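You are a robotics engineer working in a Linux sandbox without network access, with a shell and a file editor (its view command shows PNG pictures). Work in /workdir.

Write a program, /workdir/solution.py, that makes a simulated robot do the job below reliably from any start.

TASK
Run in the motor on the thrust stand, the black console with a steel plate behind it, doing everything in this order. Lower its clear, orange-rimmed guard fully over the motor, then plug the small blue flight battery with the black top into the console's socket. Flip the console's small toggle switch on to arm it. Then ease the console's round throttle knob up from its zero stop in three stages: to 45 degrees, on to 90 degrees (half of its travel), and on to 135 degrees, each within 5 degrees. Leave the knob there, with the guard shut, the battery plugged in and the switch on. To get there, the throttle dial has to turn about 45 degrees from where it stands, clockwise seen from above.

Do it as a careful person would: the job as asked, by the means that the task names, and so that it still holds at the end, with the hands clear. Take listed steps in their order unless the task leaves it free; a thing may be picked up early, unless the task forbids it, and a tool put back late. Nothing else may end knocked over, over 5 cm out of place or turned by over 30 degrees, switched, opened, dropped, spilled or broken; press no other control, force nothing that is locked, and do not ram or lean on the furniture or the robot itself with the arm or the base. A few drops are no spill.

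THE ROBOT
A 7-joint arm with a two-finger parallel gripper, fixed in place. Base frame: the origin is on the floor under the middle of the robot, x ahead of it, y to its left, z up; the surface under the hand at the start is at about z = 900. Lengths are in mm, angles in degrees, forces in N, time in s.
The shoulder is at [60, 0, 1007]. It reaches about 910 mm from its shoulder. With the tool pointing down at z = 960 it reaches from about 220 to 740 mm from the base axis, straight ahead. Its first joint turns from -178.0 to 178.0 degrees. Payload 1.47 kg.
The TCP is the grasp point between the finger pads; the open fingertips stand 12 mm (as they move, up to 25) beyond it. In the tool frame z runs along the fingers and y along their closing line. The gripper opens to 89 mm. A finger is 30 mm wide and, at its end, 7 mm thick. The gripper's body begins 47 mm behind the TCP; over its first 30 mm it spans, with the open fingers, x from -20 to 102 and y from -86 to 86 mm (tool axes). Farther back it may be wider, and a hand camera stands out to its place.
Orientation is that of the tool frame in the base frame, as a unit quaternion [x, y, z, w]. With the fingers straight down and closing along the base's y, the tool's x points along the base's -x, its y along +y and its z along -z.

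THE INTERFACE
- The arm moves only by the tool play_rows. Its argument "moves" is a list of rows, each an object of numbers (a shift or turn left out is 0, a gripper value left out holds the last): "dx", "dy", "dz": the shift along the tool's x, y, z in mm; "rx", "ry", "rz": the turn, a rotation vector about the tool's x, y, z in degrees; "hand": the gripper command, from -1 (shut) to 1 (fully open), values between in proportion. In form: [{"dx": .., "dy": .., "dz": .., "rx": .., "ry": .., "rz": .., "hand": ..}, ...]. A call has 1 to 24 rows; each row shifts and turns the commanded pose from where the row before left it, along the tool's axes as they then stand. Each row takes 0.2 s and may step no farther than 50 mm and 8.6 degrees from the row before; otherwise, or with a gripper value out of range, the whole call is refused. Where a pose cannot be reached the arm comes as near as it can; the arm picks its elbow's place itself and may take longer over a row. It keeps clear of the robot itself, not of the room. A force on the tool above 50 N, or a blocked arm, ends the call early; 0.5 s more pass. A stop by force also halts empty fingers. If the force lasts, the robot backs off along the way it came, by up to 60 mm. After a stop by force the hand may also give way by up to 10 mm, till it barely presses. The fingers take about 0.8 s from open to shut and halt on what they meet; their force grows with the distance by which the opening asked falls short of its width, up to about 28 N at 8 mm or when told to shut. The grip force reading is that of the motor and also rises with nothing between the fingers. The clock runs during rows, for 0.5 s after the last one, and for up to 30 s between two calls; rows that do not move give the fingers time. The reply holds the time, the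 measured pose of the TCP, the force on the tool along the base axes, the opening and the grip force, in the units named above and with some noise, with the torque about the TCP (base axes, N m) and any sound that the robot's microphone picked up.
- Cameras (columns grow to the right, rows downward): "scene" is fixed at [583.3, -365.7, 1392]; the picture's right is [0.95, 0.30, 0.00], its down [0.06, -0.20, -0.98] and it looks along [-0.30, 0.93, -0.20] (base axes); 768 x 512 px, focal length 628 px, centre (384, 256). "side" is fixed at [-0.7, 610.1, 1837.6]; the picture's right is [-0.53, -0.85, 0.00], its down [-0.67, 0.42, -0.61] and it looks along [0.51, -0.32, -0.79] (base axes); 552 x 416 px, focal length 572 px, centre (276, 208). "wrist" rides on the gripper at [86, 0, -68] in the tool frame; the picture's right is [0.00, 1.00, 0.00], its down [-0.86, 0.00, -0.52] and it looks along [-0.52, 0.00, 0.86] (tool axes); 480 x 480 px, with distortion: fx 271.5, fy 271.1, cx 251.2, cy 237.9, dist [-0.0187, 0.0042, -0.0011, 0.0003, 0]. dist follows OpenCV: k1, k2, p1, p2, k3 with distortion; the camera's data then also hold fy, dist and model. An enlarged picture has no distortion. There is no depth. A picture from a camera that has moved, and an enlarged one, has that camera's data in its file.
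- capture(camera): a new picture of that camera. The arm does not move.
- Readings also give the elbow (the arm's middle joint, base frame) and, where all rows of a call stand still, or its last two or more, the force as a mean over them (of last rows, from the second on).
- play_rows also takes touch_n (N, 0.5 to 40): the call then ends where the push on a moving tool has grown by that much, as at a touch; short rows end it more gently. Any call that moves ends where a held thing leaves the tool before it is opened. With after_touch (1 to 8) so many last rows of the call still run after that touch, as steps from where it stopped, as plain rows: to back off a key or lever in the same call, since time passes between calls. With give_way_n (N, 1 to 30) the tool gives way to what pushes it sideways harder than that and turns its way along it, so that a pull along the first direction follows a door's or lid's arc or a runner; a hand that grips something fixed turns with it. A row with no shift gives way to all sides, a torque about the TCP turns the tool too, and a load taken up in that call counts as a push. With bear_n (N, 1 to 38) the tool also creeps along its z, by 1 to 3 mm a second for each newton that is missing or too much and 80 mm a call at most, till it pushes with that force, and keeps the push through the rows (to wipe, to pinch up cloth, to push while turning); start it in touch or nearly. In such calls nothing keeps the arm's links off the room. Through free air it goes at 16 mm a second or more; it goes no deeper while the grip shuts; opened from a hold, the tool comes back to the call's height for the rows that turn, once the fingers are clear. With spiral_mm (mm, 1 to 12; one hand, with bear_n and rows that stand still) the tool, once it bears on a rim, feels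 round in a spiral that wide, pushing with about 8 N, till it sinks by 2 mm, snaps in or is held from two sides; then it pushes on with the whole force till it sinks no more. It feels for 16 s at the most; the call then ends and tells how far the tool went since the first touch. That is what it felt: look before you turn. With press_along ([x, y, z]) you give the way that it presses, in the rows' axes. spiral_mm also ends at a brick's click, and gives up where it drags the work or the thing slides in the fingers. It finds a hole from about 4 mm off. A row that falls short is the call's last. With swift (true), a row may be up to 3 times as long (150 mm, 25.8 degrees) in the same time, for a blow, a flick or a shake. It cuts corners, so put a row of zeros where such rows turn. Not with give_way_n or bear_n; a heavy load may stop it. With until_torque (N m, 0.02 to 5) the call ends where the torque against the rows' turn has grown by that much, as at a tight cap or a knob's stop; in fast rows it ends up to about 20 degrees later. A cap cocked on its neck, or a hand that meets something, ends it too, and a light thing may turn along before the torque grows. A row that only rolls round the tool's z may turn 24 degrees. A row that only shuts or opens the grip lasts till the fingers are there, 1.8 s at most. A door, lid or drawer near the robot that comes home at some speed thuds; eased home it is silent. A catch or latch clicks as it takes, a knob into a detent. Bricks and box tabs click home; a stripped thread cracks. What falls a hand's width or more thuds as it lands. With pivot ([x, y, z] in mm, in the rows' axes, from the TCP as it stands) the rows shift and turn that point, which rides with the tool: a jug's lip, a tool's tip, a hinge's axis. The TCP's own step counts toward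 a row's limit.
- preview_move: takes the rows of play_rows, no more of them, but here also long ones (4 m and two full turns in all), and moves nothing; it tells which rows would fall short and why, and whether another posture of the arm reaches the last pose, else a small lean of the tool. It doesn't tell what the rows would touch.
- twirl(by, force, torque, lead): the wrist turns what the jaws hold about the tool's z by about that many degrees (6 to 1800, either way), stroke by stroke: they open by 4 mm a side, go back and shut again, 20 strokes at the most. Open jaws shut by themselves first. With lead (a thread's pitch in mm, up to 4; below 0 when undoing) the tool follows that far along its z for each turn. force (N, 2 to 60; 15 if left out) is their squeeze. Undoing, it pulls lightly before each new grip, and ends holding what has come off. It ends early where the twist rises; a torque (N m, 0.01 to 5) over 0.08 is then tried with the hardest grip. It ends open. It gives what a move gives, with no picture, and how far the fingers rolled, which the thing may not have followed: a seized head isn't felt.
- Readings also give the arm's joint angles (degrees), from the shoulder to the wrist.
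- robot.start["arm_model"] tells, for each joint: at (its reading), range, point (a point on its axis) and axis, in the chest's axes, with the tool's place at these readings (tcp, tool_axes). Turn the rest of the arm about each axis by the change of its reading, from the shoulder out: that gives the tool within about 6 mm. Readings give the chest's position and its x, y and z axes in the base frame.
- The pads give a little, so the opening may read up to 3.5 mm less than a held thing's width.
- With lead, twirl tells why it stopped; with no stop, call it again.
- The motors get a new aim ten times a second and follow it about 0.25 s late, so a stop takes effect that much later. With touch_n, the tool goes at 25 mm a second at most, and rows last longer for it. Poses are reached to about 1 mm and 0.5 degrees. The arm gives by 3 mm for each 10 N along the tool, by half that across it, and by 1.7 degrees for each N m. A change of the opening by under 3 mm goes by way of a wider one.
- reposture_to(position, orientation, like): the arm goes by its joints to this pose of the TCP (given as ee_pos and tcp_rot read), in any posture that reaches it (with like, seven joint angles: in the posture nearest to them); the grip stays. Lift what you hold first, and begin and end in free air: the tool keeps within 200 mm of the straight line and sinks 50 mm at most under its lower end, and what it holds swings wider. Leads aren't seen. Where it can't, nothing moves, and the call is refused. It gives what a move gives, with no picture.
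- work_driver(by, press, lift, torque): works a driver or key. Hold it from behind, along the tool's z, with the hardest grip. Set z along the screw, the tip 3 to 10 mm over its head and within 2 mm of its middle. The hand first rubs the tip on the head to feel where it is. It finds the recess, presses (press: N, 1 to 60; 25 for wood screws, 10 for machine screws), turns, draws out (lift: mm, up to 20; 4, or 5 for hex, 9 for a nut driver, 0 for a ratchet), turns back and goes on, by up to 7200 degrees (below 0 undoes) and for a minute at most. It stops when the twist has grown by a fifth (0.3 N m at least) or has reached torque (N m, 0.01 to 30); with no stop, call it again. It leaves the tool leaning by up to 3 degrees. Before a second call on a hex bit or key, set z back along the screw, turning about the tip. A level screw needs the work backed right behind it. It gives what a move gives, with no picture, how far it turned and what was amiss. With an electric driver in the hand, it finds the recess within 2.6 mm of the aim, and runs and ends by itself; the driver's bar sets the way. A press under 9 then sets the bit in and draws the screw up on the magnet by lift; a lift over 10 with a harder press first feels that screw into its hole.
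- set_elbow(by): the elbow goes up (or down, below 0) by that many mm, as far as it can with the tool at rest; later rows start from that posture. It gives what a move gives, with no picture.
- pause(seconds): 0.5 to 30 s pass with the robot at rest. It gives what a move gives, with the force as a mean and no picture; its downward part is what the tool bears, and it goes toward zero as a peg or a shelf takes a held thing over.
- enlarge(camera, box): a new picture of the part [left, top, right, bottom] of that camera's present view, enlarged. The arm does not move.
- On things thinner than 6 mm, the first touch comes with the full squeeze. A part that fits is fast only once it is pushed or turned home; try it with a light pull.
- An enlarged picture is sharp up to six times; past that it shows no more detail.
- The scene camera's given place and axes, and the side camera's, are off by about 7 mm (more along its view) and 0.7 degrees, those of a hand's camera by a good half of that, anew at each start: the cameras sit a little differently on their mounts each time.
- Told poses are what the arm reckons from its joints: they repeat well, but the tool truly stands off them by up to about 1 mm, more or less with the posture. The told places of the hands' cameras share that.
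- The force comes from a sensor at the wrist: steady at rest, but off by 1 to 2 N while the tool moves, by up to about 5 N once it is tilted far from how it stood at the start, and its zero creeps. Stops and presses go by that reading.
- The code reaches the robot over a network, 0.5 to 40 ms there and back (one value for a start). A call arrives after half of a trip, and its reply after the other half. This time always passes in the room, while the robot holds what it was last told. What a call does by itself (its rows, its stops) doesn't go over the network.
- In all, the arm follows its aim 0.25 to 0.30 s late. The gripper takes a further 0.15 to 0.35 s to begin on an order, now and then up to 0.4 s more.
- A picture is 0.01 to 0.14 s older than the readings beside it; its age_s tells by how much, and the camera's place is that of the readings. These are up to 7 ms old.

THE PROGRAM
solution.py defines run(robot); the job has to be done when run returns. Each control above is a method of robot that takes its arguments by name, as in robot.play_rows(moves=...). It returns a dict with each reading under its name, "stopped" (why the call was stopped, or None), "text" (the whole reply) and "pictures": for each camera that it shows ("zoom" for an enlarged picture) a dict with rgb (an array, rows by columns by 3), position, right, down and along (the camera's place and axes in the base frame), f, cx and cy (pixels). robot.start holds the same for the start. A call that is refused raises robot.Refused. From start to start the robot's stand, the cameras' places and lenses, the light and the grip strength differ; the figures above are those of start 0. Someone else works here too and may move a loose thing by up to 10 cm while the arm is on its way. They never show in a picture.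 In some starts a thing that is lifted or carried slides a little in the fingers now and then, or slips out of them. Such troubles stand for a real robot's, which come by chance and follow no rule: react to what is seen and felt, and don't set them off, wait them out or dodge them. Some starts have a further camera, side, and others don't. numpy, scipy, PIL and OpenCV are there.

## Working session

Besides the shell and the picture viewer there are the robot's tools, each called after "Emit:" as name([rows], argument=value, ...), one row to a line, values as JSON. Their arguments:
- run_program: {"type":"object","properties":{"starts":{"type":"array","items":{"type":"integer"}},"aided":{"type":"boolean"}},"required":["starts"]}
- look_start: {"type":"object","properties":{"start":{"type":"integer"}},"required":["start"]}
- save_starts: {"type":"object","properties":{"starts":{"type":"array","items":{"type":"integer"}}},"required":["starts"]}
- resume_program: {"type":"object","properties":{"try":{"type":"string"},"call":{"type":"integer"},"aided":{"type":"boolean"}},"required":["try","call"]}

Start 0 reads:
time_s: 0.0
ee_pos: [295.4, 124.0, 1351.1]
tcp_rot: [0.0, 1.0, 0.0, 0.0]
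ft_force: [0.0, 0.0, 0.0]
torque: [0.0, 0.0, 0.0]
width: 88.8
gripper_force: 0.1
joint angles: [69.8, -12.9, -27.5, 56.6, -8.3, 134.5, -143.1]
elbow: [75.9, -27.1, 1302.9]
chest position: [-0.1, -0.1, 1007.1]
chest axes: [[1.0, 0.0, 0.0], [0.0, 1.0, 0.0], [0.0, 0.0, 1.0]]
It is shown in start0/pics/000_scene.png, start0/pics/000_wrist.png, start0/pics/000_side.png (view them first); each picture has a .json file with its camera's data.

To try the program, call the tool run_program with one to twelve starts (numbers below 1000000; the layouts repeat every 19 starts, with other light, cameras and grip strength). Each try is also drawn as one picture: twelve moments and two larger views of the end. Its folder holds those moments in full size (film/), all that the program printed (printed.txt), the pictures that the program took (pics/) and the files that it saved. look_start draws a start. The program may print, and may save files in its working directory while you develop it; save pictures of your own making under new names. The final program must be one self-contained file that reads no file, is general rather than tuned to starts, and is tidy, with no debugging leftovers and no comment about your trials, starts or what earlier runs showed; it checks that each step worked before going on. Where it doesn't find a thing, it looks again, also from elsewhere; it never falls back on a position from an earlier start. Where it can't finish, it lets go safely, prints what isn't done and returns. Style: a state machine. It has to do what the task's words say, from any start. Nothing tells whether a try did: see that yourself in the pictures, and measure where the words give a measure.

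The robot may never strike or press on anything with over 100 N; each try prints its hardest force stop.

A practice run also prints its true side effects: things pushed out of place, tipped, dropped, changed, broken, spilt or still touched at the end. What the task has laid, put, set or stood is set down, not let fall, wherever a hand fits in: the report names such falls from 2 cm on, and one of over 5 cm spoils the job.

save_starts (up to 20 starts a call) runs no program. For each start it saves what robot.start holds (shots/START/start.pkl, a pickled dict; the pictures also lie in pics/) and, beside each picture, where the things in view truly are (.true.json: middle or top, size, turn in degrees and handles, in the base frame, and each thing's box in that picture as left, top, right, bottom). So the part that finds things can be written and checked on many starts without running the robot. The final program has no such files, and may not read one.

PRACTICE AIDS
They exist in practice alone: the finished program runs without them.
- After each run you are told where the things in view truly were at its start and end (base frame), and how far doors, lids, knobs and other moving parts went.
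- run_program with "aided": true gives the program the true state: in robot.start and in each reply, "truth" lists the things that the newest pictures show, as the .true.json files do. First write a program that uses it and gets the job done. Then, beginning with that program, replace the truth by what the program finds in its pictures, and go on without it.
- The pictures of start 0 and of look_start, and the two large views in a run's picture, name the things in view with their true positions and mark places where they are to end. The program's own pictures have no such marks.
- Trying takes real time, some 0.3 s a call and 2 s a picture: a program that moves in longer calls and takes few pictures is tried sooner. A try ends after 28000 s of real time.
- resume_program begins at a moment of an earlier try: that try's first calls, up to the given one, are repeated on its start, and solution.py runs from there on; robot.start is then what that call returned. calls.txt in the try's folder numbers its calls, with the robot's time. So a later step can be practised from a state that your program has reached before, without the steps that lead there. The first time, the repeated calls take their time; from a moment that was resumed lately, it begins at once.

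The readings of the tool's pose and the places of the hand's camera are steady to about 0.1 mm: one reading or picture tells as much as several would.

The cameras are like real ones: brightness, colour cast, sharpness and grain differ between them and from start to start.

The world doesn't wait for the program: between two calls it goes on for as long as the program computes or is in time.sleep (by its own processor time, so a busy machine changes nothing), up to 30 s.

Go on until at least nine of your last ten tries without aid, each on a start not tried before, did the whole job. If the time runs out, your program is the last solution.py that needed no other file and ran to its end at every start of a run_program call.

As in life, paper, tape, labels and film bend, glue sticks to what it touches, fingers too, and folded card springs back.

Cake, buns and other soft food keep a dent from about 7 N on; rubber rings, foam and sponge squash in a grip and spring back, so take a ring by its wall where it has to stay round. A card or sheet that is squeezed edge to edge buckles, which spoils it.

```bash
cd /workdir; ls -laR . | head -50; cat start0/pics/*.json; nproc; python3 -c "import cv2, numpy, scipy; print(cv2.__version__, numpy.__version__, scipy.__version__)"; pip list 2>/dev/null
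```

```text
.:
total 16
drwxr-xr-x  4 agent agent 4096 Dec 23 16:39 .
drwxr-xr-x 22 root  root  4096 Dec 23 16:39 ..
drwxr-xr-x  2 agent agent 4096 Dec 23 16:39 pics
drwxr-xr-x  3 agent agent 4096 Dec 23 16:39 start0

./pics:
total 8
drwxr-xr-x 2 agent agent 4096 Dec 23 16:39 .
drwxr-xr-x 4 agent agent 4096 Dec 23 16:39 ..

./start0:
total 12
drwxr-xr-x 3 agent agent 4096 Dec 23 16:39 .
drwxr-xr-x 4 agent agent 4096 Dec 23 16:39 ..
drwxr-xr-x 2 agent agent 4096 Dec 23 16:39 pics

./start0/pics:
total 1160
drwxr-xr-x 2 agent agent   4096 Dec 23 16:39 .
drwxr-xr-x 3 agent agent   4096 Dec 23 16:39 ..
-rw-r--r-- 1 agent agent    195 Jan  1  1970 000_scene.json
-rw-r--r-- 1 agent agent 474667 Jan  1  1970 000_scene.png
-rw-r--r-- 1 agent agent    195 Jan  1  1970 000_side.json
-rw-r--r-- 1 agent agent 360638 Jan  1  1970 000_side.png
-rw-r--r-- 1 agent agent    273 Jan  1  1970 000_wrist.json
-rw-r--r-- 1 agent agent 324799 Jan  1  1970 000_wrist.png
{"position": [583.3, -365.7, 1392.0], "right": [0.9524, 0.3049, 0.0], "down": [0.0624, -0.195, -0.9788], "along": [-0.2984, 0.9322, -0.2047], "f": 627.6, "cx": 384.0, "cy": 256.0, "age_s": 0.068}{"position": [-0.7, 610.1, 1837.6], "right": [-0.5317, -0.8469, 0.0], "down": [-0.6726, 0.4223, -0.6077], "along": [0.5147, -0.3231, -0.7942], "f": 571.5, "cx": 276.0, "cy": 208.0, "age_s": 0.09}{"position": [209.4, 123.3, 1419.3], "right": [-0.0005, 1.0, -0.0003], "down": [0.8556, 0.0005, 0.5177], "along": [0.5177, 0.0001, -0.8556], "f": 271.5, "cx": 251.2, "cy": 237.9, "fy": 271.1, "dist": [-0.0187, 0.0042, -0.0011, 0.0003, 0], "model": "radial", "age_s": 0.054}2
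4.12.0 2.3.5 1.16.1
```

View /workdir/start0/pics/000_scene.png

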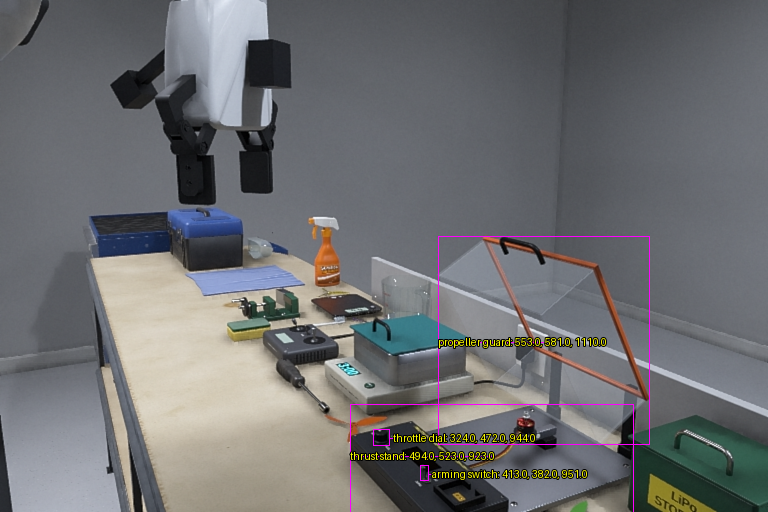

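View /workdir/start0/pics/000_wrist.png

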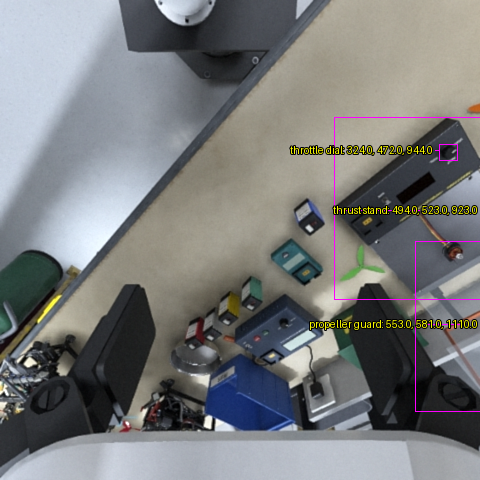

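View /workdir/start0/pics/000_side.png

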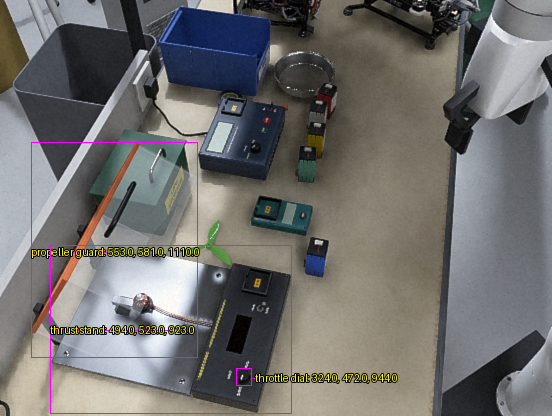

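Emit:
save_starts(starts=[0,1,2,3,4,5,6,7,8,9,10,11,12,13,14,15,16,17,18])

```text
shots/0: start.pkl, pics/000_scene.true.json, pics/000_wrist.true.json, pics/000_side.true.json
shots/1: start.pkl, pics/000_scene.true.json, pics/000_wrist.true.json, pics/000_side.true.json
shots/2: start.pkl, pics/000_scene.true.json, pics/000_wrist.true.json, pics/000_side.true.json
shots/3: start.pkl, pics/000_scene.true.json, pics/000_wrist.true.json, pics/000_side.true.json
shots/4: start.pkl, pics/000_scene.true.json, pics/000_wrist.true.json, pics/000_side.true.json
shots/5: start.pkl, pics/000_scene.true.json, pics/000_wrist.true.json, pics/000_side.true.json
shots/6: start.pkl, pics/000_scene.true.json, pics/000_wrist.true.json, pics/000_side.true.json
shots/7: start.pkl, pics/000_scene.true.json, pics/000_wrist.true.json, pics/000_side.true.json
shots/8: start.pkl, pics/000_scene.true.json, pics/000_wrist.true.json, pics/000_side.true.json
shots/9: start.pkl, pics/000_scene.true.json, pics/000_wrist.true.json, pics/000_side.true.json
shots/10: start.pkl, pics/000_scene.true.json, pics/000_wrist.true.json, pics/000_side.true.json
shots/11: start.pkl, pics/000_scene.true.json, pics/000_wrist.true.json, pics/000_side.true.json
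shots/12: start.pkl, pics/000_scene.true.json, pics/000_wrist.true.json, pics/000_side.true.json
shots/13: start.pkl, pics/000_scene.true.json, pics/000_wrist.true.json, pics/000_side.true.json
shots/14: start.pkl, pics/000_scene.true.json, pics/000_wrist.true.json, pics/000_side.true.json
shots/15: start.pkl, pics/000_scene.true.json, pics/000_wrist.true.json, pics/000_side.true.json
shots/16: start.pkl, pics/000_scene.true.json, pics/000_wrist.true.json, pics/000_side.true.json
shots/17: start.pkl, pics/000_scene.true.json, pics/000_wrist.true.json, pics/000_side.true.json
shots/18: start.pkl, pics/000_scene.true.json, pics/000_wrist.true.json, pics/000_side.true.json
```

```bash
cd /workdir; ls -R shots/0; cat shots/0/pics/*.true.json; python3 -c "
import pickle
d=pickle.load(open('shots/0/start.pkl','rb'))
for k,v in d.items():
    if k=='pictures':
        for c,p in v.items(): print(c,{a:(b if a!='rgb' else b.shape) for a,b in p.items()})
    else: print(k,v)
"
```

```text
shots/0:
pics
start.pkl

shots/0/pics:
000_scene.json
000_scene.png
000_scene.true.json
000_side.json
000_side.png
000_side.true.json
000_wrist.json
000_wrist.png
000_wrist.true.json
{"time_s": 0.0, "things": [{"name": "propeller guard", "centre": [553.0, 581.0, 1110.0], "handles": [[507.0, 536.0, 1241.0]], "moves": "turns", "axis": [-0.71, 0.71, 0.0], "pivot": [617.0, 646.0, 1018.0], "now": 60.0, "shut_open": [0.0, 100.0], "box": [438, 236, 649, 444]}, {"name": "thrust stand", "centre": [494.0, 523.0, 923.0], "size": [250.0, 380.0, 47.0], "yaw": -45.0, "tilt": 0, "foot_top_z": [900.0, 947.0], "box": [350, 404, 633, 512]}, {"name": "arming switch", "centre": [413.0, 382.0, 951.0], "handles": [[412.0, 381.0, 956.0]], "moves": "turns", "axis": [-0.71, 0.71, 0.0], "pivot": [416.0, 385.0, 939.0], "now":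 -0.0, "shut_open": [0.0, 40.0], "box": [420, 465, 428, 480]}, {"name": "throttle dial", "centre": [324.0, 472.0, 944.0], "handles": [[324.0, 472.0, 946.0]], "moves": "turns", "axis": [0.0, 0.0, -1.0], "pivot": [324.0, 472.0, 936.0], "now": 0.0, "shut_open": [0.0, 180.0], "box": [373, 429, 389, 445]}]}{"time_s": 0.0, "things": [{"name": "propeller guard", "centre": [553.0, 581.0, 1110.0], "handles": [[507.0, 536.0, 1241.0]], "moves": "turns", "axis": [-0.71, 0.71, 0.0], "pivot": [617.0, 646.0, 1018.0], "now": 60.0, "shut_open": [0.0, 100.0], "box": [31, 142, 197, 357]}, {"name": "thrust stand", "centre": [494.0, 523.0, 923.0], "size": [250.0, 380.0, 47.0], "yaw": -45.0, "tilt": 0, "foot_top_z": [900.0, 947.0], "box": [50, 245, 291, 413]}, {"name": "arming switch", "centre": [413.0, 382.0, 951.0], "handles": [[412.0, 381.0, 956.0]], "moves": "turns", "axis": [-0.71, 0.71, 0.0], "pivot": [416.0, 385.0, 939.0], "now": -0.0, "shut_open": [0.0, 40.0]}, {"name": "throttle dial", "centre": [324.0, 472.0, 944.0], "handles": [[324.0, 472.0, 946.0]], "moves": "turns", "axis": [0.0, 0.0, -1.0], "pivot": [324.0, 472.0, 936.0], "now": 0.0, "shut_open": [0.0, 180.0], "box": [236, 368, 251, 385]}]}{"time_s": 0.0, "things": [{"name": "propeller guard", "centre": [553.0, 581.0, 1110.0], "handles": [[507.0, 536.0, 1241.0]], "moves": "turns", "axis": [-0.71, 0.71, 0.0], "pivot": [617.0, 646.0, 1018.0], "now": 60.0, "shut_open": [0.0, 100.0], "box": [415, 241, 506, 411]}, {"name": "thrust stand", "centre": [494.0, 523.0, 923.0], "size": [250.0, 380.0, 47.0], "yaw": -45.0, "tilt": 0, "foot_top_z": [900.0, 947.0], "box": [334, 117, 505, 299]}, {"name": "arming switch", "centre": [413.0, 382.0, 951.0], "handles": [[412.0, 381.0, 956.0]], "moves": "turns", "axis": [-0.71, 0.71, 0.0], "pivot": [416.0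, 385.0, 939.0], "now": -0.0, "shut_open": [0.0, 40.0]}, {"name": "throttle dial", "centre": [324.0, 472.0, 944.0], "handles": [[324.0, 472.0, 946.0]], "moves": "turns", "axis": [0.0, 0.0, -1.0], "pivot": [324.0, 472.0, 936.0], "now": 0.0, "shut_open": [0.0, 180.0], "box": [439, 144, 457, 160]}]}stopped None
text time_s: 0.0
ee_pos: [295.4, 124.0, 1351.1]
tcp_rot: [0.0, 1.0, 0.0, 0.0]
ft_force: [0.0, 0.0, 0.0]
torque: [0.0, 0.0, 0.0]
width: 88.8
gripper_force: 0.1
joint angles: [69.8, -12.9, -27.5, 56.6, -8.3, 134.5, -143.1]
elbow: [75.9, -27.1, 1302.9]
chest position: [-0.1, -0.1, 1007.1]
chest axes: [[1.0, 0.0, 0.0], [0.0, 1.0, 0.0], [0.0, 0.0, 1.0]]
time_s 0.0
ee_pos [295.4, 124.0, 1351.1]
tcp_rot [0.0, 1.0, 0.0, 0.0]
ft_force [0.0, 0.0, 0.0]
torque [0.0, 0.0, 0.0]
width 88.8
gripper_force 0.1
joint angles [69.8, -12.9, -27.5, 56.6, -8.3, 134.5, -143.1]
elbow [75.9, -27.1, 1302.9]
chest position [-0.1, -0.1, 1007.1]
chest axes [[1.0, 0.0, 0.0], [0.0, 1.0, 0.0], [0.0, 0.0, 1.0]]
scene {'position': array([ 583.3, -365.7, 1392. ]), 'right': array([0.9524, 0.3049, 0.    ]), 'down': array([ 0.0624, -0.195 , -0.9788]), 'along': array([-0.2984,  0.9322, -0.2047]), 'f': 627.6, 'cx': 384.0, 'cy': 256.0, 'age_s': 0.068, 'rgb': (512, 768, 3)}
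wrist {'position': array([ 209.4,  123.3, 1419.3]), 'right': array([-5.e-04,  1.e+00, -3.e-04]), 'down': array([8.556e-01, 5.000e-04, 5.177e-01]), 'along': array([ 5.177e-01,  1.000e-04, -8.556e-01]), 'f': 271.5, 'cx': 251.2, 'cy': 237.9, 'fy': 271.1, 'dist': array([-0.0187,  0.0042, -0.0011,  0.0003,  0.    ]), 'model': 'radial', 'age_s': 0.054, 'rgb': (480, 480, 3)}
side {'position': array([-7.0000e-01,  6.1010e+02,  1.8376e+03]), 'right': array([-0.5317, -0.8469,  0.    ]), 'down': array([-0.6726,  0.4223, -0.6077]), 'along': array([ 0.5147, -0.3231, -0.7942]), 'f': 571.5, 'cx': 276.0, 'cy': 208.0, 'age_s': 0.09, 'rgb': (416, 552, 3)}
arm_model {'at': [69.75, -12.87, -27.55, 56.6, -8.31, 134.55, -143.07], 'range': [[-175.0, 175.0], [-116.0, 118.0], [-175.0, 175.0], [-3.0, 181.0], [-175.0, 175.0], [-95.0, 178.0], [-175.0, 175.0]], 'point': [[60.0, 0.0, 0.0], [60.0, 0.0, 0.0], [37.4, -61.2, 285.6], [75.9, -27.1, 296.0], [234.7, 78.3, 590.9], [234.7, 78.3, 590.9], [295.4, 124.0, 494.0]], 'axis': [[0.0, 0.0, 1.0], [-0.9382, 0.3461, 0.0], [-0.0771, -0.209, 0.9749], [-0.6758, 0.7299, 0.103], [0.5695, 0.4283, 0.7016], [-0.6011, 0.7992, 0.0], [0.0001, 0.0001, -1.0]], 'slides': [False, False, False, False, False, False, False], 'tcp': [295.4, 124.0, 344.2], 'tool_axes': [[-1.0, -0.0003, -0.0001], [-0.0003, 1.0, 0.0001], [0.0001, 0.0001, -1.0]]}
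```

```bash
cd /workdir; python3 -c "
import pickle,json,glob
for s in range(19):
    d=pickle.load(open(f'shots/{s}/start.pkl','rb'))
    print(s,d['ee_pos'],d['tcp_rot'],d['joint angles'],d['chest position'],list(d['pictures']), d['arm_model']['point'][0])
    th={}
    for f in glob.glob(f'shots/{s}/pics/*.true.json'):
        for t in json.load(open(f))['things']:
            t.pop('box',None)
            th.setdefault(t['name'],t)
    for t in th.values(): print('    ',t)
"
```

```text
0 [295.4, 124.0, 1351.1] [0.0, 1.0, 0.0, 0.0] [69.8, -12.9, -27.5, 56.6, -8.3, 134.5, -143.1] [-0.1, -0.1, 1007.1] ['scene', 'wrist', 'side'] [60.0, 0.0, 0.0]
     {'name': 'propeller guard', 'centre': [553.0, 581.0, 1110.0], 'handles': [[507.0, 536.0, 1241.0]], 'moves': 'turns', 'axis': [-0.71, 0.71, 0.0], 'pivot': [617.0, 646.0, 1018.0], 'now': 60.0, 'shut_open': [0.0, 100.0]}
     {'name': 'thrust stand', 'centre': [494.0, 523.0, 923.0], 'size': [250.0, 380.0, 47.0], 'yaw': -45.0, 'tilt': 0, 'foot_top_z': [900.0, 947.0]}
     {'name': 'arming switch', 'centre': [413.0, 382.0, 951.0], 'handles': [[412.0, 381.0, 956.0]], 'moves': 'turns', 'axis': [-0.71, 0.71, 0.0], 'pivot': [416.0, 385.0, 939.0], 'now': -0.0, 'shut_open': [0.0, 40.0]}
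     {'name': 'throttle dial', 'centre': [324.0, 472.0, 944.0], 'handles': [[324.0, 472.0, 946.0]], 'moves': 'turns', 'axis': [0.0, 0.0, -1.0], 'pivot': [324.0, 472.0, 936.0], 'now': 0.0, 'shut_open': [0.0, 180.0]}
1 [320.1, 13.7, 1351.1] [-0.001, 1.0, 0.0, 0.0] [92.1, -24.6, -42.1, 55.4, -26.0, 140.4, -148.0] [0.0, 0.1, 1006.9] ['scene', 'wrist', 'side'] [60.0, 0.0, 0.0]
     {'name': 'propeller guard', 'centre': [687.0, -518.0, 1110.0], 'handles': [[642.0, -472.0, 1241.0]], 'moves': 'turns', 'axis': [0.71, 0.71, 0.0], 'pivot': [752.0, -582.0, 1018.0], 'now': 60.0, 'shut_open': [0.0, 100.0]}
     {'name': 'thrust stand', 'centre': [629.0, -459.0, 923.0], 'size': [250.0, 380.0, 47.0], 'yaw': -135.0, 'tilt': 0, 'foot_top_z': [900.0, 947.0]}
     {'name': 'throttle dial', 'centre': [578.0, -288.0, 944.0], 'handles': [[578.0, -288.0, 946.0]], 'moves': 'turns', 'axis': [0.0, 0.0, -1.0], 'pivot': [578.0, -288.0, 936.0], 'now': 0.0, 'shut_open': [0.0, 180.0]}
2 [314.0, -62.7, 1350.2] [-0.001, 1.0, 0.001, -0.001] [-48.9, -13.1, 22.6, 57.7, 7.1, 134.4, 158.1] [-0.0, -0.0, 1007.0] ['scene', 'wrist', 'side'] [60.0, 0.0, 0.0]
     {'name': 'propeller guard', 'centre': [652.0, -482.0, 1110.0], 'handles': [[606.0, -437.0, 1241.0]], 'moves': 'turns', 'axis': [0.71, 0.71, 0.0], 'pivot': [716.0, -546.0, 1018.0], 'now': 60.0, 'shut_open': [0.0, 100.0]}
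     {'name': 'thrust stand', 'centre': [593.0, -423.0, 923.0], 'size': [250.0, 380.0, 47.0], 'yaw': -135.0, 'tilt': 0, 'foot_top_z': [900.0, 947.0]}
     {'name': 'arming switch', 'centre': [453.0, -343.0, 951.0], 'handles': [[452.0, -341.0, 956.0]], 'moves': 'turns', 'axis': [0.71, 0.71, 0.0], 'pivot': [456.0, -346.0, 939.0], 'now': -0.0, 'shut_open': [0.0, 40.0]}
     {'name': 'throttle dial', 'centre': [543.0, -253.0, 944.0], 'handles': [[543.0, -253.0, 946.0]], 'moves': 'turns', 'axis': [0.0, 0.0, -1.0], 'pivot': [543.0, -253.0, 936.0], 'now': 0.0, 'shut_open': [0.0, 180.0]}
3 [302.1, 219.8, 1351.0] [0.002, 1.0, 0.0, 0.001] [42.3, 3.5, 0.0, 40.2, -0.1, 136.2, -137.6] [0.0, 0.0, 1006.9] ['scene', 'wrist', 'side'] [60.0, 0.0, 0.0]
     {'name': 'propeller guard', 'centre': [553.0, 582.0, 1110.0], 'handles': [[507.0, 536.0, 1241.0]], 'moves': 'turns', 'axis': [-0.71, 0.71, 0.0], 'pivot': [617.0, 646.0, 1018.0], 'now': 60.0, 'shut_open': [0.0, 100.0]}
     {'name': 'thrust stand', 'centre': [494.0, 523.0, 923.0], 'size': [250.0, 380.0, 47.0], 'yaw': -45.0, 'tilt': 0, 'foot_top_z': [900.0, 947.0]}
     {'name': 'arming switch', 'centre': [413.0, 382.0, 951.0], 'handles': [[412.0, 381.0, 956.0]], 'moves': 'turns', 'axis': [-0.71, 0.71, 0.0], 'pivot': [416.0, 386.0, 939.0], 'now': -0.0, 'shut_open': [0.0, 40.0]}
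     {'name': 'throttle dial', 'centre': [324.0, 472.0, 944.0], 'handles': [[324.0, 472.0, 946.0]], 'moves': 'turns', 'axis': [0.0, 0.0, -1.0], 'pivot': [324.0, 472.0, 936.0], 'now': 0.0, 'shut_open': [0.0, 180.0]}
     {'name': 'flight battery', 'centre': [455.0, 243.0, 939.0], 'size': [39.0, 42.0, 79.0], 'yaw': -45.0, 'tilt': 0, 'foot_top_z': [900.0, 979.0]}
4 [107.2, -301.7, 1350.9] [-0.001, 1.0, 0.0, -0.001] [-74.2, -2.4, -6.3, 47.8, -0.5, 134.6, 99.1] [-0.2, -0.1, 1007.0] ['scene', 'wrist', 'side'] [60.0, 0.0, 0.0]
     {'name': 'propeller guard', 'centre': [687.0, -518.0, 1110.0], 'handles': [[642.0, -472.0, 1241.0]], 'moves': 'turns', 'axis': [0.71, 0.71, 0.0], 'pivot': [752.0, -582.0, 1018.0], 'now': 60.0, 'shut_open': [0.0, 100.0]}
     {'name': 'thrust stand', 'centre': [629.0, -459.0, 923.0], 'size': [250.0, 380.0, 47.0], 'yaw': -135.0, 'tilt': 0, 'foot_top_z': [900.0, 947.0]}
     {'name': 'arming switch', 'centre': [488.0, -378.0, 951.0], 'handles': [[487.0, -377.0, 956.0]], 'moves': 'turns', 'axis': [0.71, 0.71, 0.0], 'pivot': [492.0, -381.0, 939.0], 'now': -0.0, 'shut_open': [0.0, 40.0]}
     {'name': 'throttle dial', 'centre': [578.0, -288.0, 944.0], 'handles': [[578.0, -288.0, 946.0]], 'moves': 'turns', 'axis': [0.0, 0.0, -1.0], 'pivot': [578.0, -288.0, 936.0], 'now': 0.0, 'shut_open': [0.0, 180.0]}
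5 [169.2, -272.0, 1351.2] [-0.001, 1.0, 0.0, 0.0] [-58.4, -5.3, -8.1, 51.0, -1.0, 134.2, 112.8] [-0.1, -0.1, 1007.0] ['scene', 'wrist', 'side'] [60.0, 0.0, 0.0]
     {'name': 'propeller guard', 'centre': [652.0, -482.0, 1110.0], 'handles': [[606.0, -437.0, 1241.0]], 'moves': 'turns', 'axis': [0.71, 0.71, 0.0], 'pivot': [716.0, -546.0, 1018.0], 'now': 60.0, 'shut_open': [0.0, 100.0]}
     {'name': 'thrust stand', 'centre': [593.0, -423.0, 923.0], 'size': [250.0, 380.0, 47.0], 'yaw': -135.0, 'tilt': 0, 'foot_top_z': [900.0, 947.0]}
     {'name': 'arming switch', 'centre': [453.0, -343.0, 951.0], 'handles': [[452.0, -341.0, 956.0]], 'moves': 'turns', 'axis': [0.71, 0.71, 0.0], 'pivot': [456.0, -346.0, 939.0], 'now': -0.0, 'shut_open': [0.0, 40.0]}
     {'name': 'throttle dial', 'centre': [543.0, -253.0, 944.0], 'handles': [[543.0, -253.0, 946.0]], 'moves': 'turns', 'axis': [0.0, 0.0, -1.0], 'pivot': [543.0, -253.0, 936.0], 'now': 0.0, 'shut_open': [0.0, 180.0]}
6 [313.4, 66.1, 1351.5] [-0.001, 1.0, 0.0, 0.0] [85.9, -19.0, -39.7, 56.4, -17.8, 137.0, -145.5] [-0.2, 0.1, 1007.0] ['scene', 'wrist', 'side'] [60.0, 0.0, 0.0]
     {'name': 'propeller guard', 'centre': [553.0, 582.0, 1110.0], 'handles': [[507.0, 536.0, 1241.0]], 'moves': 'turns', 'axis': [-0.71, 0.71, 0.0], 'pivot': [617.0, 646.0, 1018.0], 'now': 60.0, 'shut_open': [0.0, 100.0]}
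     {'name': 'thrust stand', 'centre': [494.0, 523.0, 923.0], 'size': [250.0, 380.0, 47.0], 'yaw': -45.0, 'tilt': 0, 'foot_top_z': [900.0, 947.0]}
     {'name': 'arming switch', 'centre': [413.0, 382.0, 951.0], 'handles': [[412.0, 381.0, 956.0]], 'moves': 'turns', 'axis': [-0.71, 0.71, 0.0], 'pivot': [416.0, 386.0, 939.0], 'now': -0.0, 'shut_open': [0.0, 40.0]}
     {'name': 'throttle dial', 'centre': [324.0, 472.0, 944.0], 'handles': [[324.0, 472.0, 946.0]], 'moves': 'turns', 'axis': [0.0, 0.0, -1.0], 'pivot': [324.0, 472.0, 936.0], 'now': 0.0, 'shut_open': [0.0, 180.0]}
7 [204.7, -246.0, 1351.2] [0.0, 1.0, 0.0, 0.0] [-46.9, -7.0, -9.9, 52.9, -1.7, 134.0, 122.1] [0.1, -0.0, 1007.1] ['scene', 'wrist', 'side'] [60.0, 0.0, 0.0]
     {'name': 'propeller guard', 'centre': [687.0, -518.0, 1110.0], 'handles': [[642.0, -472.0, 1241.0]], 'moves': 'turns', 'axis': [0.71, 0.71, 0.0], 'pivot': [752.0, -582.0, 1018.0], 'now': 60.0, 'shut_open': [0.0, 100.0]}
     {'name': 'thrust stand', 'centre': [629.0, -459.0, 923.0], 'size': [250.0, 380.0, 47.0], 'yaw': -135.0, 'tilt': 0, 'foot_top_z': [900.0, 947.0]}
     {'name': 'arming switch', 'centre': [488.0, -378.0, 951.0], 'handles': [[487.0, -377.0, 956.0]], 'moves': 'turns', 'axis': [0.71, 0.71, 0.0], 'pivot': [492.0, -381.0, 939.0], 'now': -0.0, 'shut_open': [0.0, 40.0]}
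     {'name': 'throttle dial', 'centre': [578.0, -288.0, 944.0], 'handles': [[578.0, -288.0, 946.0]], 'moves': 'turns', 'axis': [0.0, 0.0, -1.0], 'pivot': [578.0, -288.0, 936.0], 'now': 0.0, 'shut_open': [0.0, 180.0]}
8 [320.4, -7.1, 1351.1] [-0.001, 1.0, 0.0, 0.0] [85.9, -24.1, -42.0, 55.6, -25.2, 140.0, -153.4] [-0.0, 0.1, 1006.9] ['scene', 'wrist', 'side'] [60.0, 0.0, 0.0]
     {'name': 'propeller guard', 'centre': [652.0, -482.0, 1110.0], 'handles': [[606.0, -437.0, 1241.0]], 'moves': 'turns', 'axis': [0.71, 0.71, 0.0], 'pivot': [716.0, -546.0, 1018.0], 'now': 60.0, 'shut_open': [0.0, 100.0]}
     {'name': 'thrust stand', 'centre': [593.0, -423.0, 923.0], 'size': [250.0, 380.0, 47.0], 'yaw': -135.0, 'tilt': 0, 'foot_top_z': [900.0, 947.0]}
     {'name': 'arming switch', 'centre': [453.0, -343.0, 951.0], 'handles': [[452.0, -341.0, 956.0]], 'moves': 'turns', 'axis': [0.71, 0.71, 0.0], 'pivot': [456.0, -346.0, 939.0], 'now': -0.0, 'shut_open': [0.0, 40.0]}
     {'name': 'throttle dial', 'centre': [543.0, -253.0, 944.0], 'handles': [[543.0, -253.0, 946.0]], 'moves': 'turns', 'axis': [0.0, 0.0, -1.0], 'pivot': [543.0, -253.0, 936.0], 'now': 0.0, 'shut_open': [0.0, 180.0]}
9 [204.3, 246.7, 1350.8] [0.0, 1.0, 0.0, 0.0] [44.2, -7.1, 12.1, 53.0, 2.1, 133.9, -122.4] [0.0, -0.0, 1007.2] ['scene', 'wrist', 'side'] [60.0, 0.0, 0.0]
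     {'name': 'propeller guard', 'centre': [553.0, 582.0, 1110.0], 'handles': [[507.0, 536.0, 1241.0]], 'moves': 'turns', 'axis': [-0.71, 0.71, 0.0], 'pivot': [617.0, 646.0, 1018.0], 'now': 60.0, 'shut_open': [0.0, 100.0]}
     {'name': 'thrust stand', 'centre': [494.0, 523.0, 923.0], 'size': [250.0, 380.0, 47.0], 'yaw': -45.0, 'tilt': 0, 'foot_top_z': [900.0, 947.0]}
     {'name': 'arming switch', 'centre': [413.0, 382.0, 951.0], 'handles': [[412.0, 381.0, 956.0]], 'moves': 'turns', 'axis': [-0.71, 0.71, 0.0], 'pivot': [416.0, 386.0, 939.0], 'now': -0.0, 'shut_open': [0.0, 40.0]}
     {'name': 'throttle dial', 'centre': [324.0, 472.0, 944.0], 'handles': [[324.0, 472.0, 946.0]], 'moves': 'turns', 'axis': [0.0, 0.0, -1.0], 'pivot': [324.0, 472.0, 936.0], 'now': 0.0, 'shut_open': [0.0, 180.0]}
10 [92.9, -306.1, 1351.1] [-0.001, 1.0, -0.001, 0.0] [-71.6, -1.9, -11.5, 47.1, -0.5, 134.6, 96.5] [0.1, -0.0, 1007.0] ['scene', 'wrist', 'side'] [60.0, 0.0, 0.0]
     {'name': 'propeller guard', 'centre': [687.0, -518.0, 1110.0], 'handles': [[642.0, -472.0, 1241.0]], 'moves': 'turns', 'axis': [0.71, 0.71, 0.0], 'pivot': [752.0, -582.0, 1018.0], 'now': 60.0, 'shut_open': [0.0, 100.0]}
     {'name': 'thrust stand', 'centre': [629.0, -459.0, 923.0], 'size': [250.0, 380.0, 47.0], 'yaw': -135.0, 'tilt': 0, 'foot_top_z': [900.0, 947.0]}
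     {'name': 'arming switch', 'centre': [488.0, -378.0, 951.0], 'handles': [[487.0, -377.0, 956.0]], 'moves': 'turns', 'axis': [0.71, 0.71, 0.0], 'pivot': [492.0, -381.0, 939.0], 'now': -0.0, 'shut_open': [0.0, 40.0]}
     {'name': 'throttle dial', 'centre': [578.0, -288.0, 944.0], 'handles': [[578.0, -288.0, 946.0]], 'moves': 'turns', 'axis': [0.0, 0.0, -1.0], 'pivot': [578.0, -288.0, 936.0], 'now': 0.0, 'shut_open': [0.0, 180.0]}
11 [116.6, -298.7, 1350.4] [-0.001, 1.0, 0.0, 0.0] [-68.1, -2.9, -10.1, 48.4, -0.7, 134.5, 101.3] [0.0, -0.3, 1006.9] ['scene', 'wrist', 'side'] [60.0, 0.0, 0.0]
     {'name': 'propeller guard', 'centre': [652.0, -482.0, 1110.0], 'handles': [[606.0, -437.0, 1241.0]], 'moves': 'turns', 'axis': [0.71, 0.71, 0.0], 'pivot': [716.0, -546.0, 1018.0], 'now': 60.0, 'shut_open': [0.0, 100.0]}
     {'name': 'thrust stand', 'centre': [593.0, -423.0, 923.0], 'size': [250.0, 380.0, 47.0], 'yaw': -135.0, 'tilt': 0, 'foot_top_z': [900.0, 947.0]}
     {'name': 'arming switch', 'centre': [453.0, -343.0, 951.0], 'handles': [[452.0, -341.0, 956.0]], 'moves': 'turns', 'axis': [0.71, 0.71, 0.0], 'pivot': [456.0, -346.0, 939.0], 'now': -0.0, 'shut_open': [0.0, 40.0]}
     {'name': 'throttle dial', 'centre': [543.0, -253.0, 944.0], 'handles': [[543.0, -253.0, 946.0]], 'moves': 'turns', 'axis': [0.0, 0.0, -1.0], 'pivot': [543.0, -253.0, 936.0], 'now': 0.0, 'shut_open': [0.0, 180.0]}
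12 [266.4, -177.5, 1351.4] [0.0, 1.0, 0.0, 0.0] [-21.2, -9.9, -13.9, 55.6, -3.3, 134.0, 142.8] [0.1, 0.2, 1007.1] ['scene', 'wrist', 'side'] [60.0, 0.0, 0.0]
     {'name': 'propeller guard', 'centre': [687.0, -518.0, 1110.0], 'handles': [[642.0, -472.0, 1241.0]], 'moves': 'turns', 'axis': [0.71, 0.71, 0.0], 'pivot': [752.0, -582.0, 1018.0], 'now': 60.0, 'shut_open': [0.0, 100.0]}
     {'name': 'thrust stand', 'centre': [629.0, -459.0, 923.0], 'size': [250.0, 380.0, 47.0], 'yaw': -135.0, 'tilt': 0, 'foot_top_z': [900.0, 947.0]}
     {'name': 'throttle dial', 'centre': [578.0, -288.0, 944.0], 'handles': [[578.0, -288.0, 946.0]], 'moves': 'turns', 'axis': [0.0, 0.0, -1.0], 'pivot': [578.0, -288.0, 936.0], 'now': 0.0, 'shut_open': [0.0, 180.0]}
13 [188.1, -259.1, 1350.9] [0.0, 1.0, 0.0, 0.0] [-52.2, -6.2, -9.3, 52.0, -1.4, 134.1, 117.6] [0.2, -0.1, 1007.0] ['scene', 'wrist', 'side'] [60.0, 0.0, 0.0]
     {'name': 'propeller guard', 'centre': [652.0, -482.0, 1110.0], 'handles': [[606.0, -437.0, 1241.0]], 'moves': 'turns', 'axis': [0.71, 0.71, 0.0], 'pivot': [716.0, -546.0, 1018.0], 'now': 60.0, 'shut_open': [0.0, 100.0]}
     {'name': 'thrust stand', 'centre': [593.0, -423.0, 923.0], 'size': [250.0, 380.0, 47.0], 'yaw': -135.0, 'tilt': 0, 'foot_top_z': [900.0, 947.0]}
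     {'name': 'arming switch', 'centre': [453.0, -343.0, 951.0], 'handles': [[452.0, -341.0, 956.0]], 'moves': 'turns', 'axis': [0.71, 0.71, 0.0], 'pivot': [456.0, -346.0, 939.0], 'now': -0.0, 'shut_open': [0.0, 40.0]}
     {'name': 'throttle dial', 'centre': [543.0, -253.0, 944.0], 'handles': [[543.0, -253.0, 946.0]], 'moves': 'turns', 'axis': [0.0, 0.0, -1.0], 'pivot': [543.0, -253.0, 936.0], 'now': 0.0, 'shut_open': [0.0, 180.0]}
     {'name': 'flight battery', 'centre': [313.0, -384.0, 939.0], 'size': [39.0, 42.0, 79.0], 'yaw': -135.0, 'tilt': 0, 'foot_top_z': [900.0, 979.0]}
14 [236.2, -216.1, 1351.3] [0.0, 1.0, 0.0, 0.001] [-48.4, -8.3, -1.9, 54.4, -0.3, 133.8, 129.5] [0.0, 0.2, 1007.0] ['scene', 'wrist', 'side'] [60.0, 0.0, 0.0]
     {'name': 'propeller guard', 'centre': [652.0, -482.0, 1110.0], 'handles': [[606.0, -437.0, 1241.0]], 'moves': 'turns', 'axis': [0.71, 0.71, 0.0], 'pivot': [716.0, -546.0, 1018.0], 'now': 60.0, 'shut_open': [0.0, 100.0]}
     {'name': 'thrust stand', 'centre': [593.0, -423.0, 923.0], 'size': [250.0, 380.0, 47.0], 'yaw': -135.0, 'tilt': 0, 'foot_top_z': [900.0, 947.0]}
     {'name': 'arming switch', 'centre': [453.0, -343.0, 951.0], 'handles': [[452.0, -341.0, 956.0]], 'moves': 'turns', 'axis': [0.71, 0.71, 0.0], 'pivot': [456.0, -346.0, 939.0], 'now': -0.0, 'shut_open': [0.0, 40.0]}
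     {'name': 'throttle dial', 'centre': [543.0, -253.0, 944.0], 'handles': [[543.0, -253.0, 946.0]], 'moves': 'turns', 'axis': [0.0, 0.0, -1.0], 'pivot': [543.0, -253.0, 936.0], 'now': 0.0, 'shut_open': [0.0, 180.0]}
15 [208.6, -242.1, 1351.4] [0.0, 1.0, -0.001, 0.0] [-52.3, -7.1, -4.8, 53.0, -0.9, 134.0, 122.3] [0.1, 0.1, 1007.1] ['scene', 'wrist', 'side'] [60.0, 0.0, 0.0]
     {'name': 'propeller guard', 'centre': [652.0, -482.0, 1110.0], 'handles': [[606.0, -437.0, 1241.0]], 'moves': 'turns', 'axis': [0.71, 0.71, 0.0], 'pivot': [716.0, -546.0, 1018.0], 'now': 60.0, 'shut_open': [0.0, 100.0]}
     {'name': 'thrust stand', 'centre': [593.0, -423.0, 923.0], 'size': [250.0, 380.0, 47.0], 'yaw': -135.0, 'tilt': 0, 'foot_top_z': [900.0, 947.0]}
     {'name': 'arming switch', 'centre': [453.0, -343.0, 951.0], 'handles': [[452.0, -341.0, 956.0]], 'moves': 'turns', 'axis': [0.71, 0.71, 0.0], 'pivot': [456.0, -346.0, 939.0], 'now': -0.0, 'shut_open': [0.0, 40.0]}
     {'name': 'throttle dial', 'centre': [543.0, -253.0, 944.0], 'handles': [[543.0, -253.0, 946.0]], 'moves': 'turns', 'axis': [0.0, 0.0, -1.0], 'pivot': [543.0, -253.0, 936.0], 'now': 0.0, 'shut_open': [0.0, 180.0]}
     {'name': 'flight battery', 'centre': [313.0, -384.0, 939.0], 'size': [39.0, 42.0, 79.0], 'yaw': -135.0, 'tilt': 0, 'foot_top_z': [900.0, 979.0]}
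16 [318.5, 30.0, 1351.2] [0.0, 1.0, 0.0, 0.0] [93.4, -23.8, -42.0, 55.6, -24.8, 139.9, -145.6] [0.1, -0.1, 1007.0] ['scene', 'wrist', 'side'] [60.0, 0.0, 0.0]
     {'name': 'propeller guard', 'centre': [652.0, -482.0, 1110.0], 'handles': [[606.0, -437.0, 1241.0]], 'moves': 'turns', 'axis': [0.71, 0.71, 0.0], 'pivot': [716.0, -546.0, 1018.0], 'now': 60.0, 'shut_open': [0.0, 100.0]}
     {'name': 'thrust stand', 'centre': [593.0, -423.0, 923.0], 'size': [250.0, 380.0, 47.0], 'yaw': -135.0, 'tilt': 0, 'foot_top_z': [900.0, 947.0]}
     {'name': 'arming switch', 'centre': [453.0, -343.0, 951.0], 'handles': [[452.0, -341.0, 956.0]], 'moves': 'turns', 'axis': [0.71, 0.71, 0.0], 'pivot': [456.0, -346.0, 939.0], 'now': -0.0, 'shut_open': [0.0, 40.0]}
     {'name': 'throttle dial', 'centre': [543.0, -253.0, 944.0], 'handles': [[543.0, -253.0, 946.0]], 'moves': 'turns', 'axis': [0.0, 0.0, -1.0], 'pivot': [543.0, -253.0, 936.0], 'now': 0.0, 'shut_open': [0.0, 180.0]}
17 [316.2, -50.1, 1351.2] [0.0, 1.0, 0.0, 0.001] [-119.8, -31.8, 39.3, 52.8, 37.8, 146.9, 128.1] [0.1, -0.0, 1007.2] ['scene', 'wrist', 'side'] [60.0, 0.0, 0.0]
     {'name': 'propeller guard', 'centre': [652.0, -482.0, 1110.0], 'handles': [[606.0, -437.0, 1241.0]], 'moves': 'turns', 'axis': [0.71, 0.71, 0.0], 'pivot': [716.0, -546.0, 1018.0], 'now': 60.0, 'shut_open': [0.0, 100.0]}
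     {'name': 'thrust stand', 'centre': [593.0, -423.0, 923.0], 'size': [250.0, 380.0, 47.0], 'yaw': -135.0, 'tilt': 0, 'foot_top_z': [900.0, 947.0]}
     {'name': 'arming switch', 'centre': [453.0, -343.0, 951.0], 'handles': [[452.0, -341.0, 956.0]], 'moves': 'turns', 'axis': [0.71, 0.71, 0.0], 'pivot': [456.0, -346.0, 939.0], 'now': -0.0, 'shut_open': [0.0, 40.0]}
     {'name': 'throttle dial', 'centre': [543.0, -253.0, 944.0], 'handles': [[543.0, -253.0, 946.0]], 'moves': 'turns', 'axis': [0.0, 0.0, -1.0], 'pivot': [543.0, -253.0, 936.0], 'now': 0.0, 'shut_open': [0.0, 180.0]}
18 [180.7, -265.0, 1350.6] [-0.001, 1.0, 0.0, 0.0] [-50.5, -5.9, -12.2, 51.7, -1.8, 134.0, 116.0] [-0.0, 0.0, 1006.9] ['scene', 'wrist', 'side'] [60.0, 0.0, 0.0]
     {'name': 'propeller guard', 'centre': [652.0, -482.0, 1110.0], 'handles': [[606.0, -437.0, 1241.0]], 'moves': 'turns', 'axis': [0.71, 0.71, 0.0], 'pivot': [716.0, -546.0, 1018.0], 'now': 60.0, 'shut_open': [0.0, 100.0]}
     {'name': 'thrust stand', 'centre': [593.0, -423.0, 923.0], 'size': [250.0, 380.0, 47.0], 'yaw': -135.0, 'tilt': 0, 'foot_top_z': [900.0, 947.0]}
     {'name': 'arming switch', 'centre': [453.0, -343.0, 951.0], 'handles': [[452.0, -341.0, 956.0]], 'moves': 'turns', 'axis': [0.71, 0.71, 0.0], 'pivot': [456.0, -346.0, 939.0], 'now': -0.0, 'shut_open': [0.0, 40.0]}
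     {'name': 'throttle dial', 'centre': [543.0, -253.0, 944.0], 'handles': [[543.0, -253.0, 946.0]], 'moves': 'turns', 'axis': [0.0, 0.0, -1.0], 'pivot': [543.0, -253.0, 936.0], 'now': 0.0, 'shut_open': [0.0, 180.0]}
     {'name': 'flight battery', 'centre': [313.0, -384.0, 939.0], 'size': [39.0, 42.0, 79.0], 'yaw': -135.0, 'tilt': 0, 'foot_top_z': [900.0, 979.0]}
```

```bash
cd /workdir; mkdir -p v; python3 -c "
from PIL import Image, ImageDraw
for cam,(w,h),nx in (('wrist',(480,480),4),('side',(552,416),3),('scene',(640,427),3)):
  per=nx*3 if cam!='wrist' else 12
  for part in range(0,19,per):
    ss=list(range(part,min(19,part+per)))
    im=Image.new('RGB',(w*nx,h*((len(ss)+nx-1)//nx)))
    for i,s in enumerate(ss):
        a=Image.open(f'shots/{s}/pics/000_{cam}.png').convert('RGB').resize((w,h))
        ImageDraw.Draw(a).text((5,5),str(s),fill=(255,0,0))
        im.paste(a,((i%nx)*w,(i//nx)*h))
    im.save(f'v/{cam}_{part}.jpg',quality=88)
"; ls v
```

```text
scene_0.jpg
scene_18.jpg
scene_9.jpg
side_0.jpg
side_18.jpg
side_9.jpg
wrist_0.jpg
wrist_12.jpg
```

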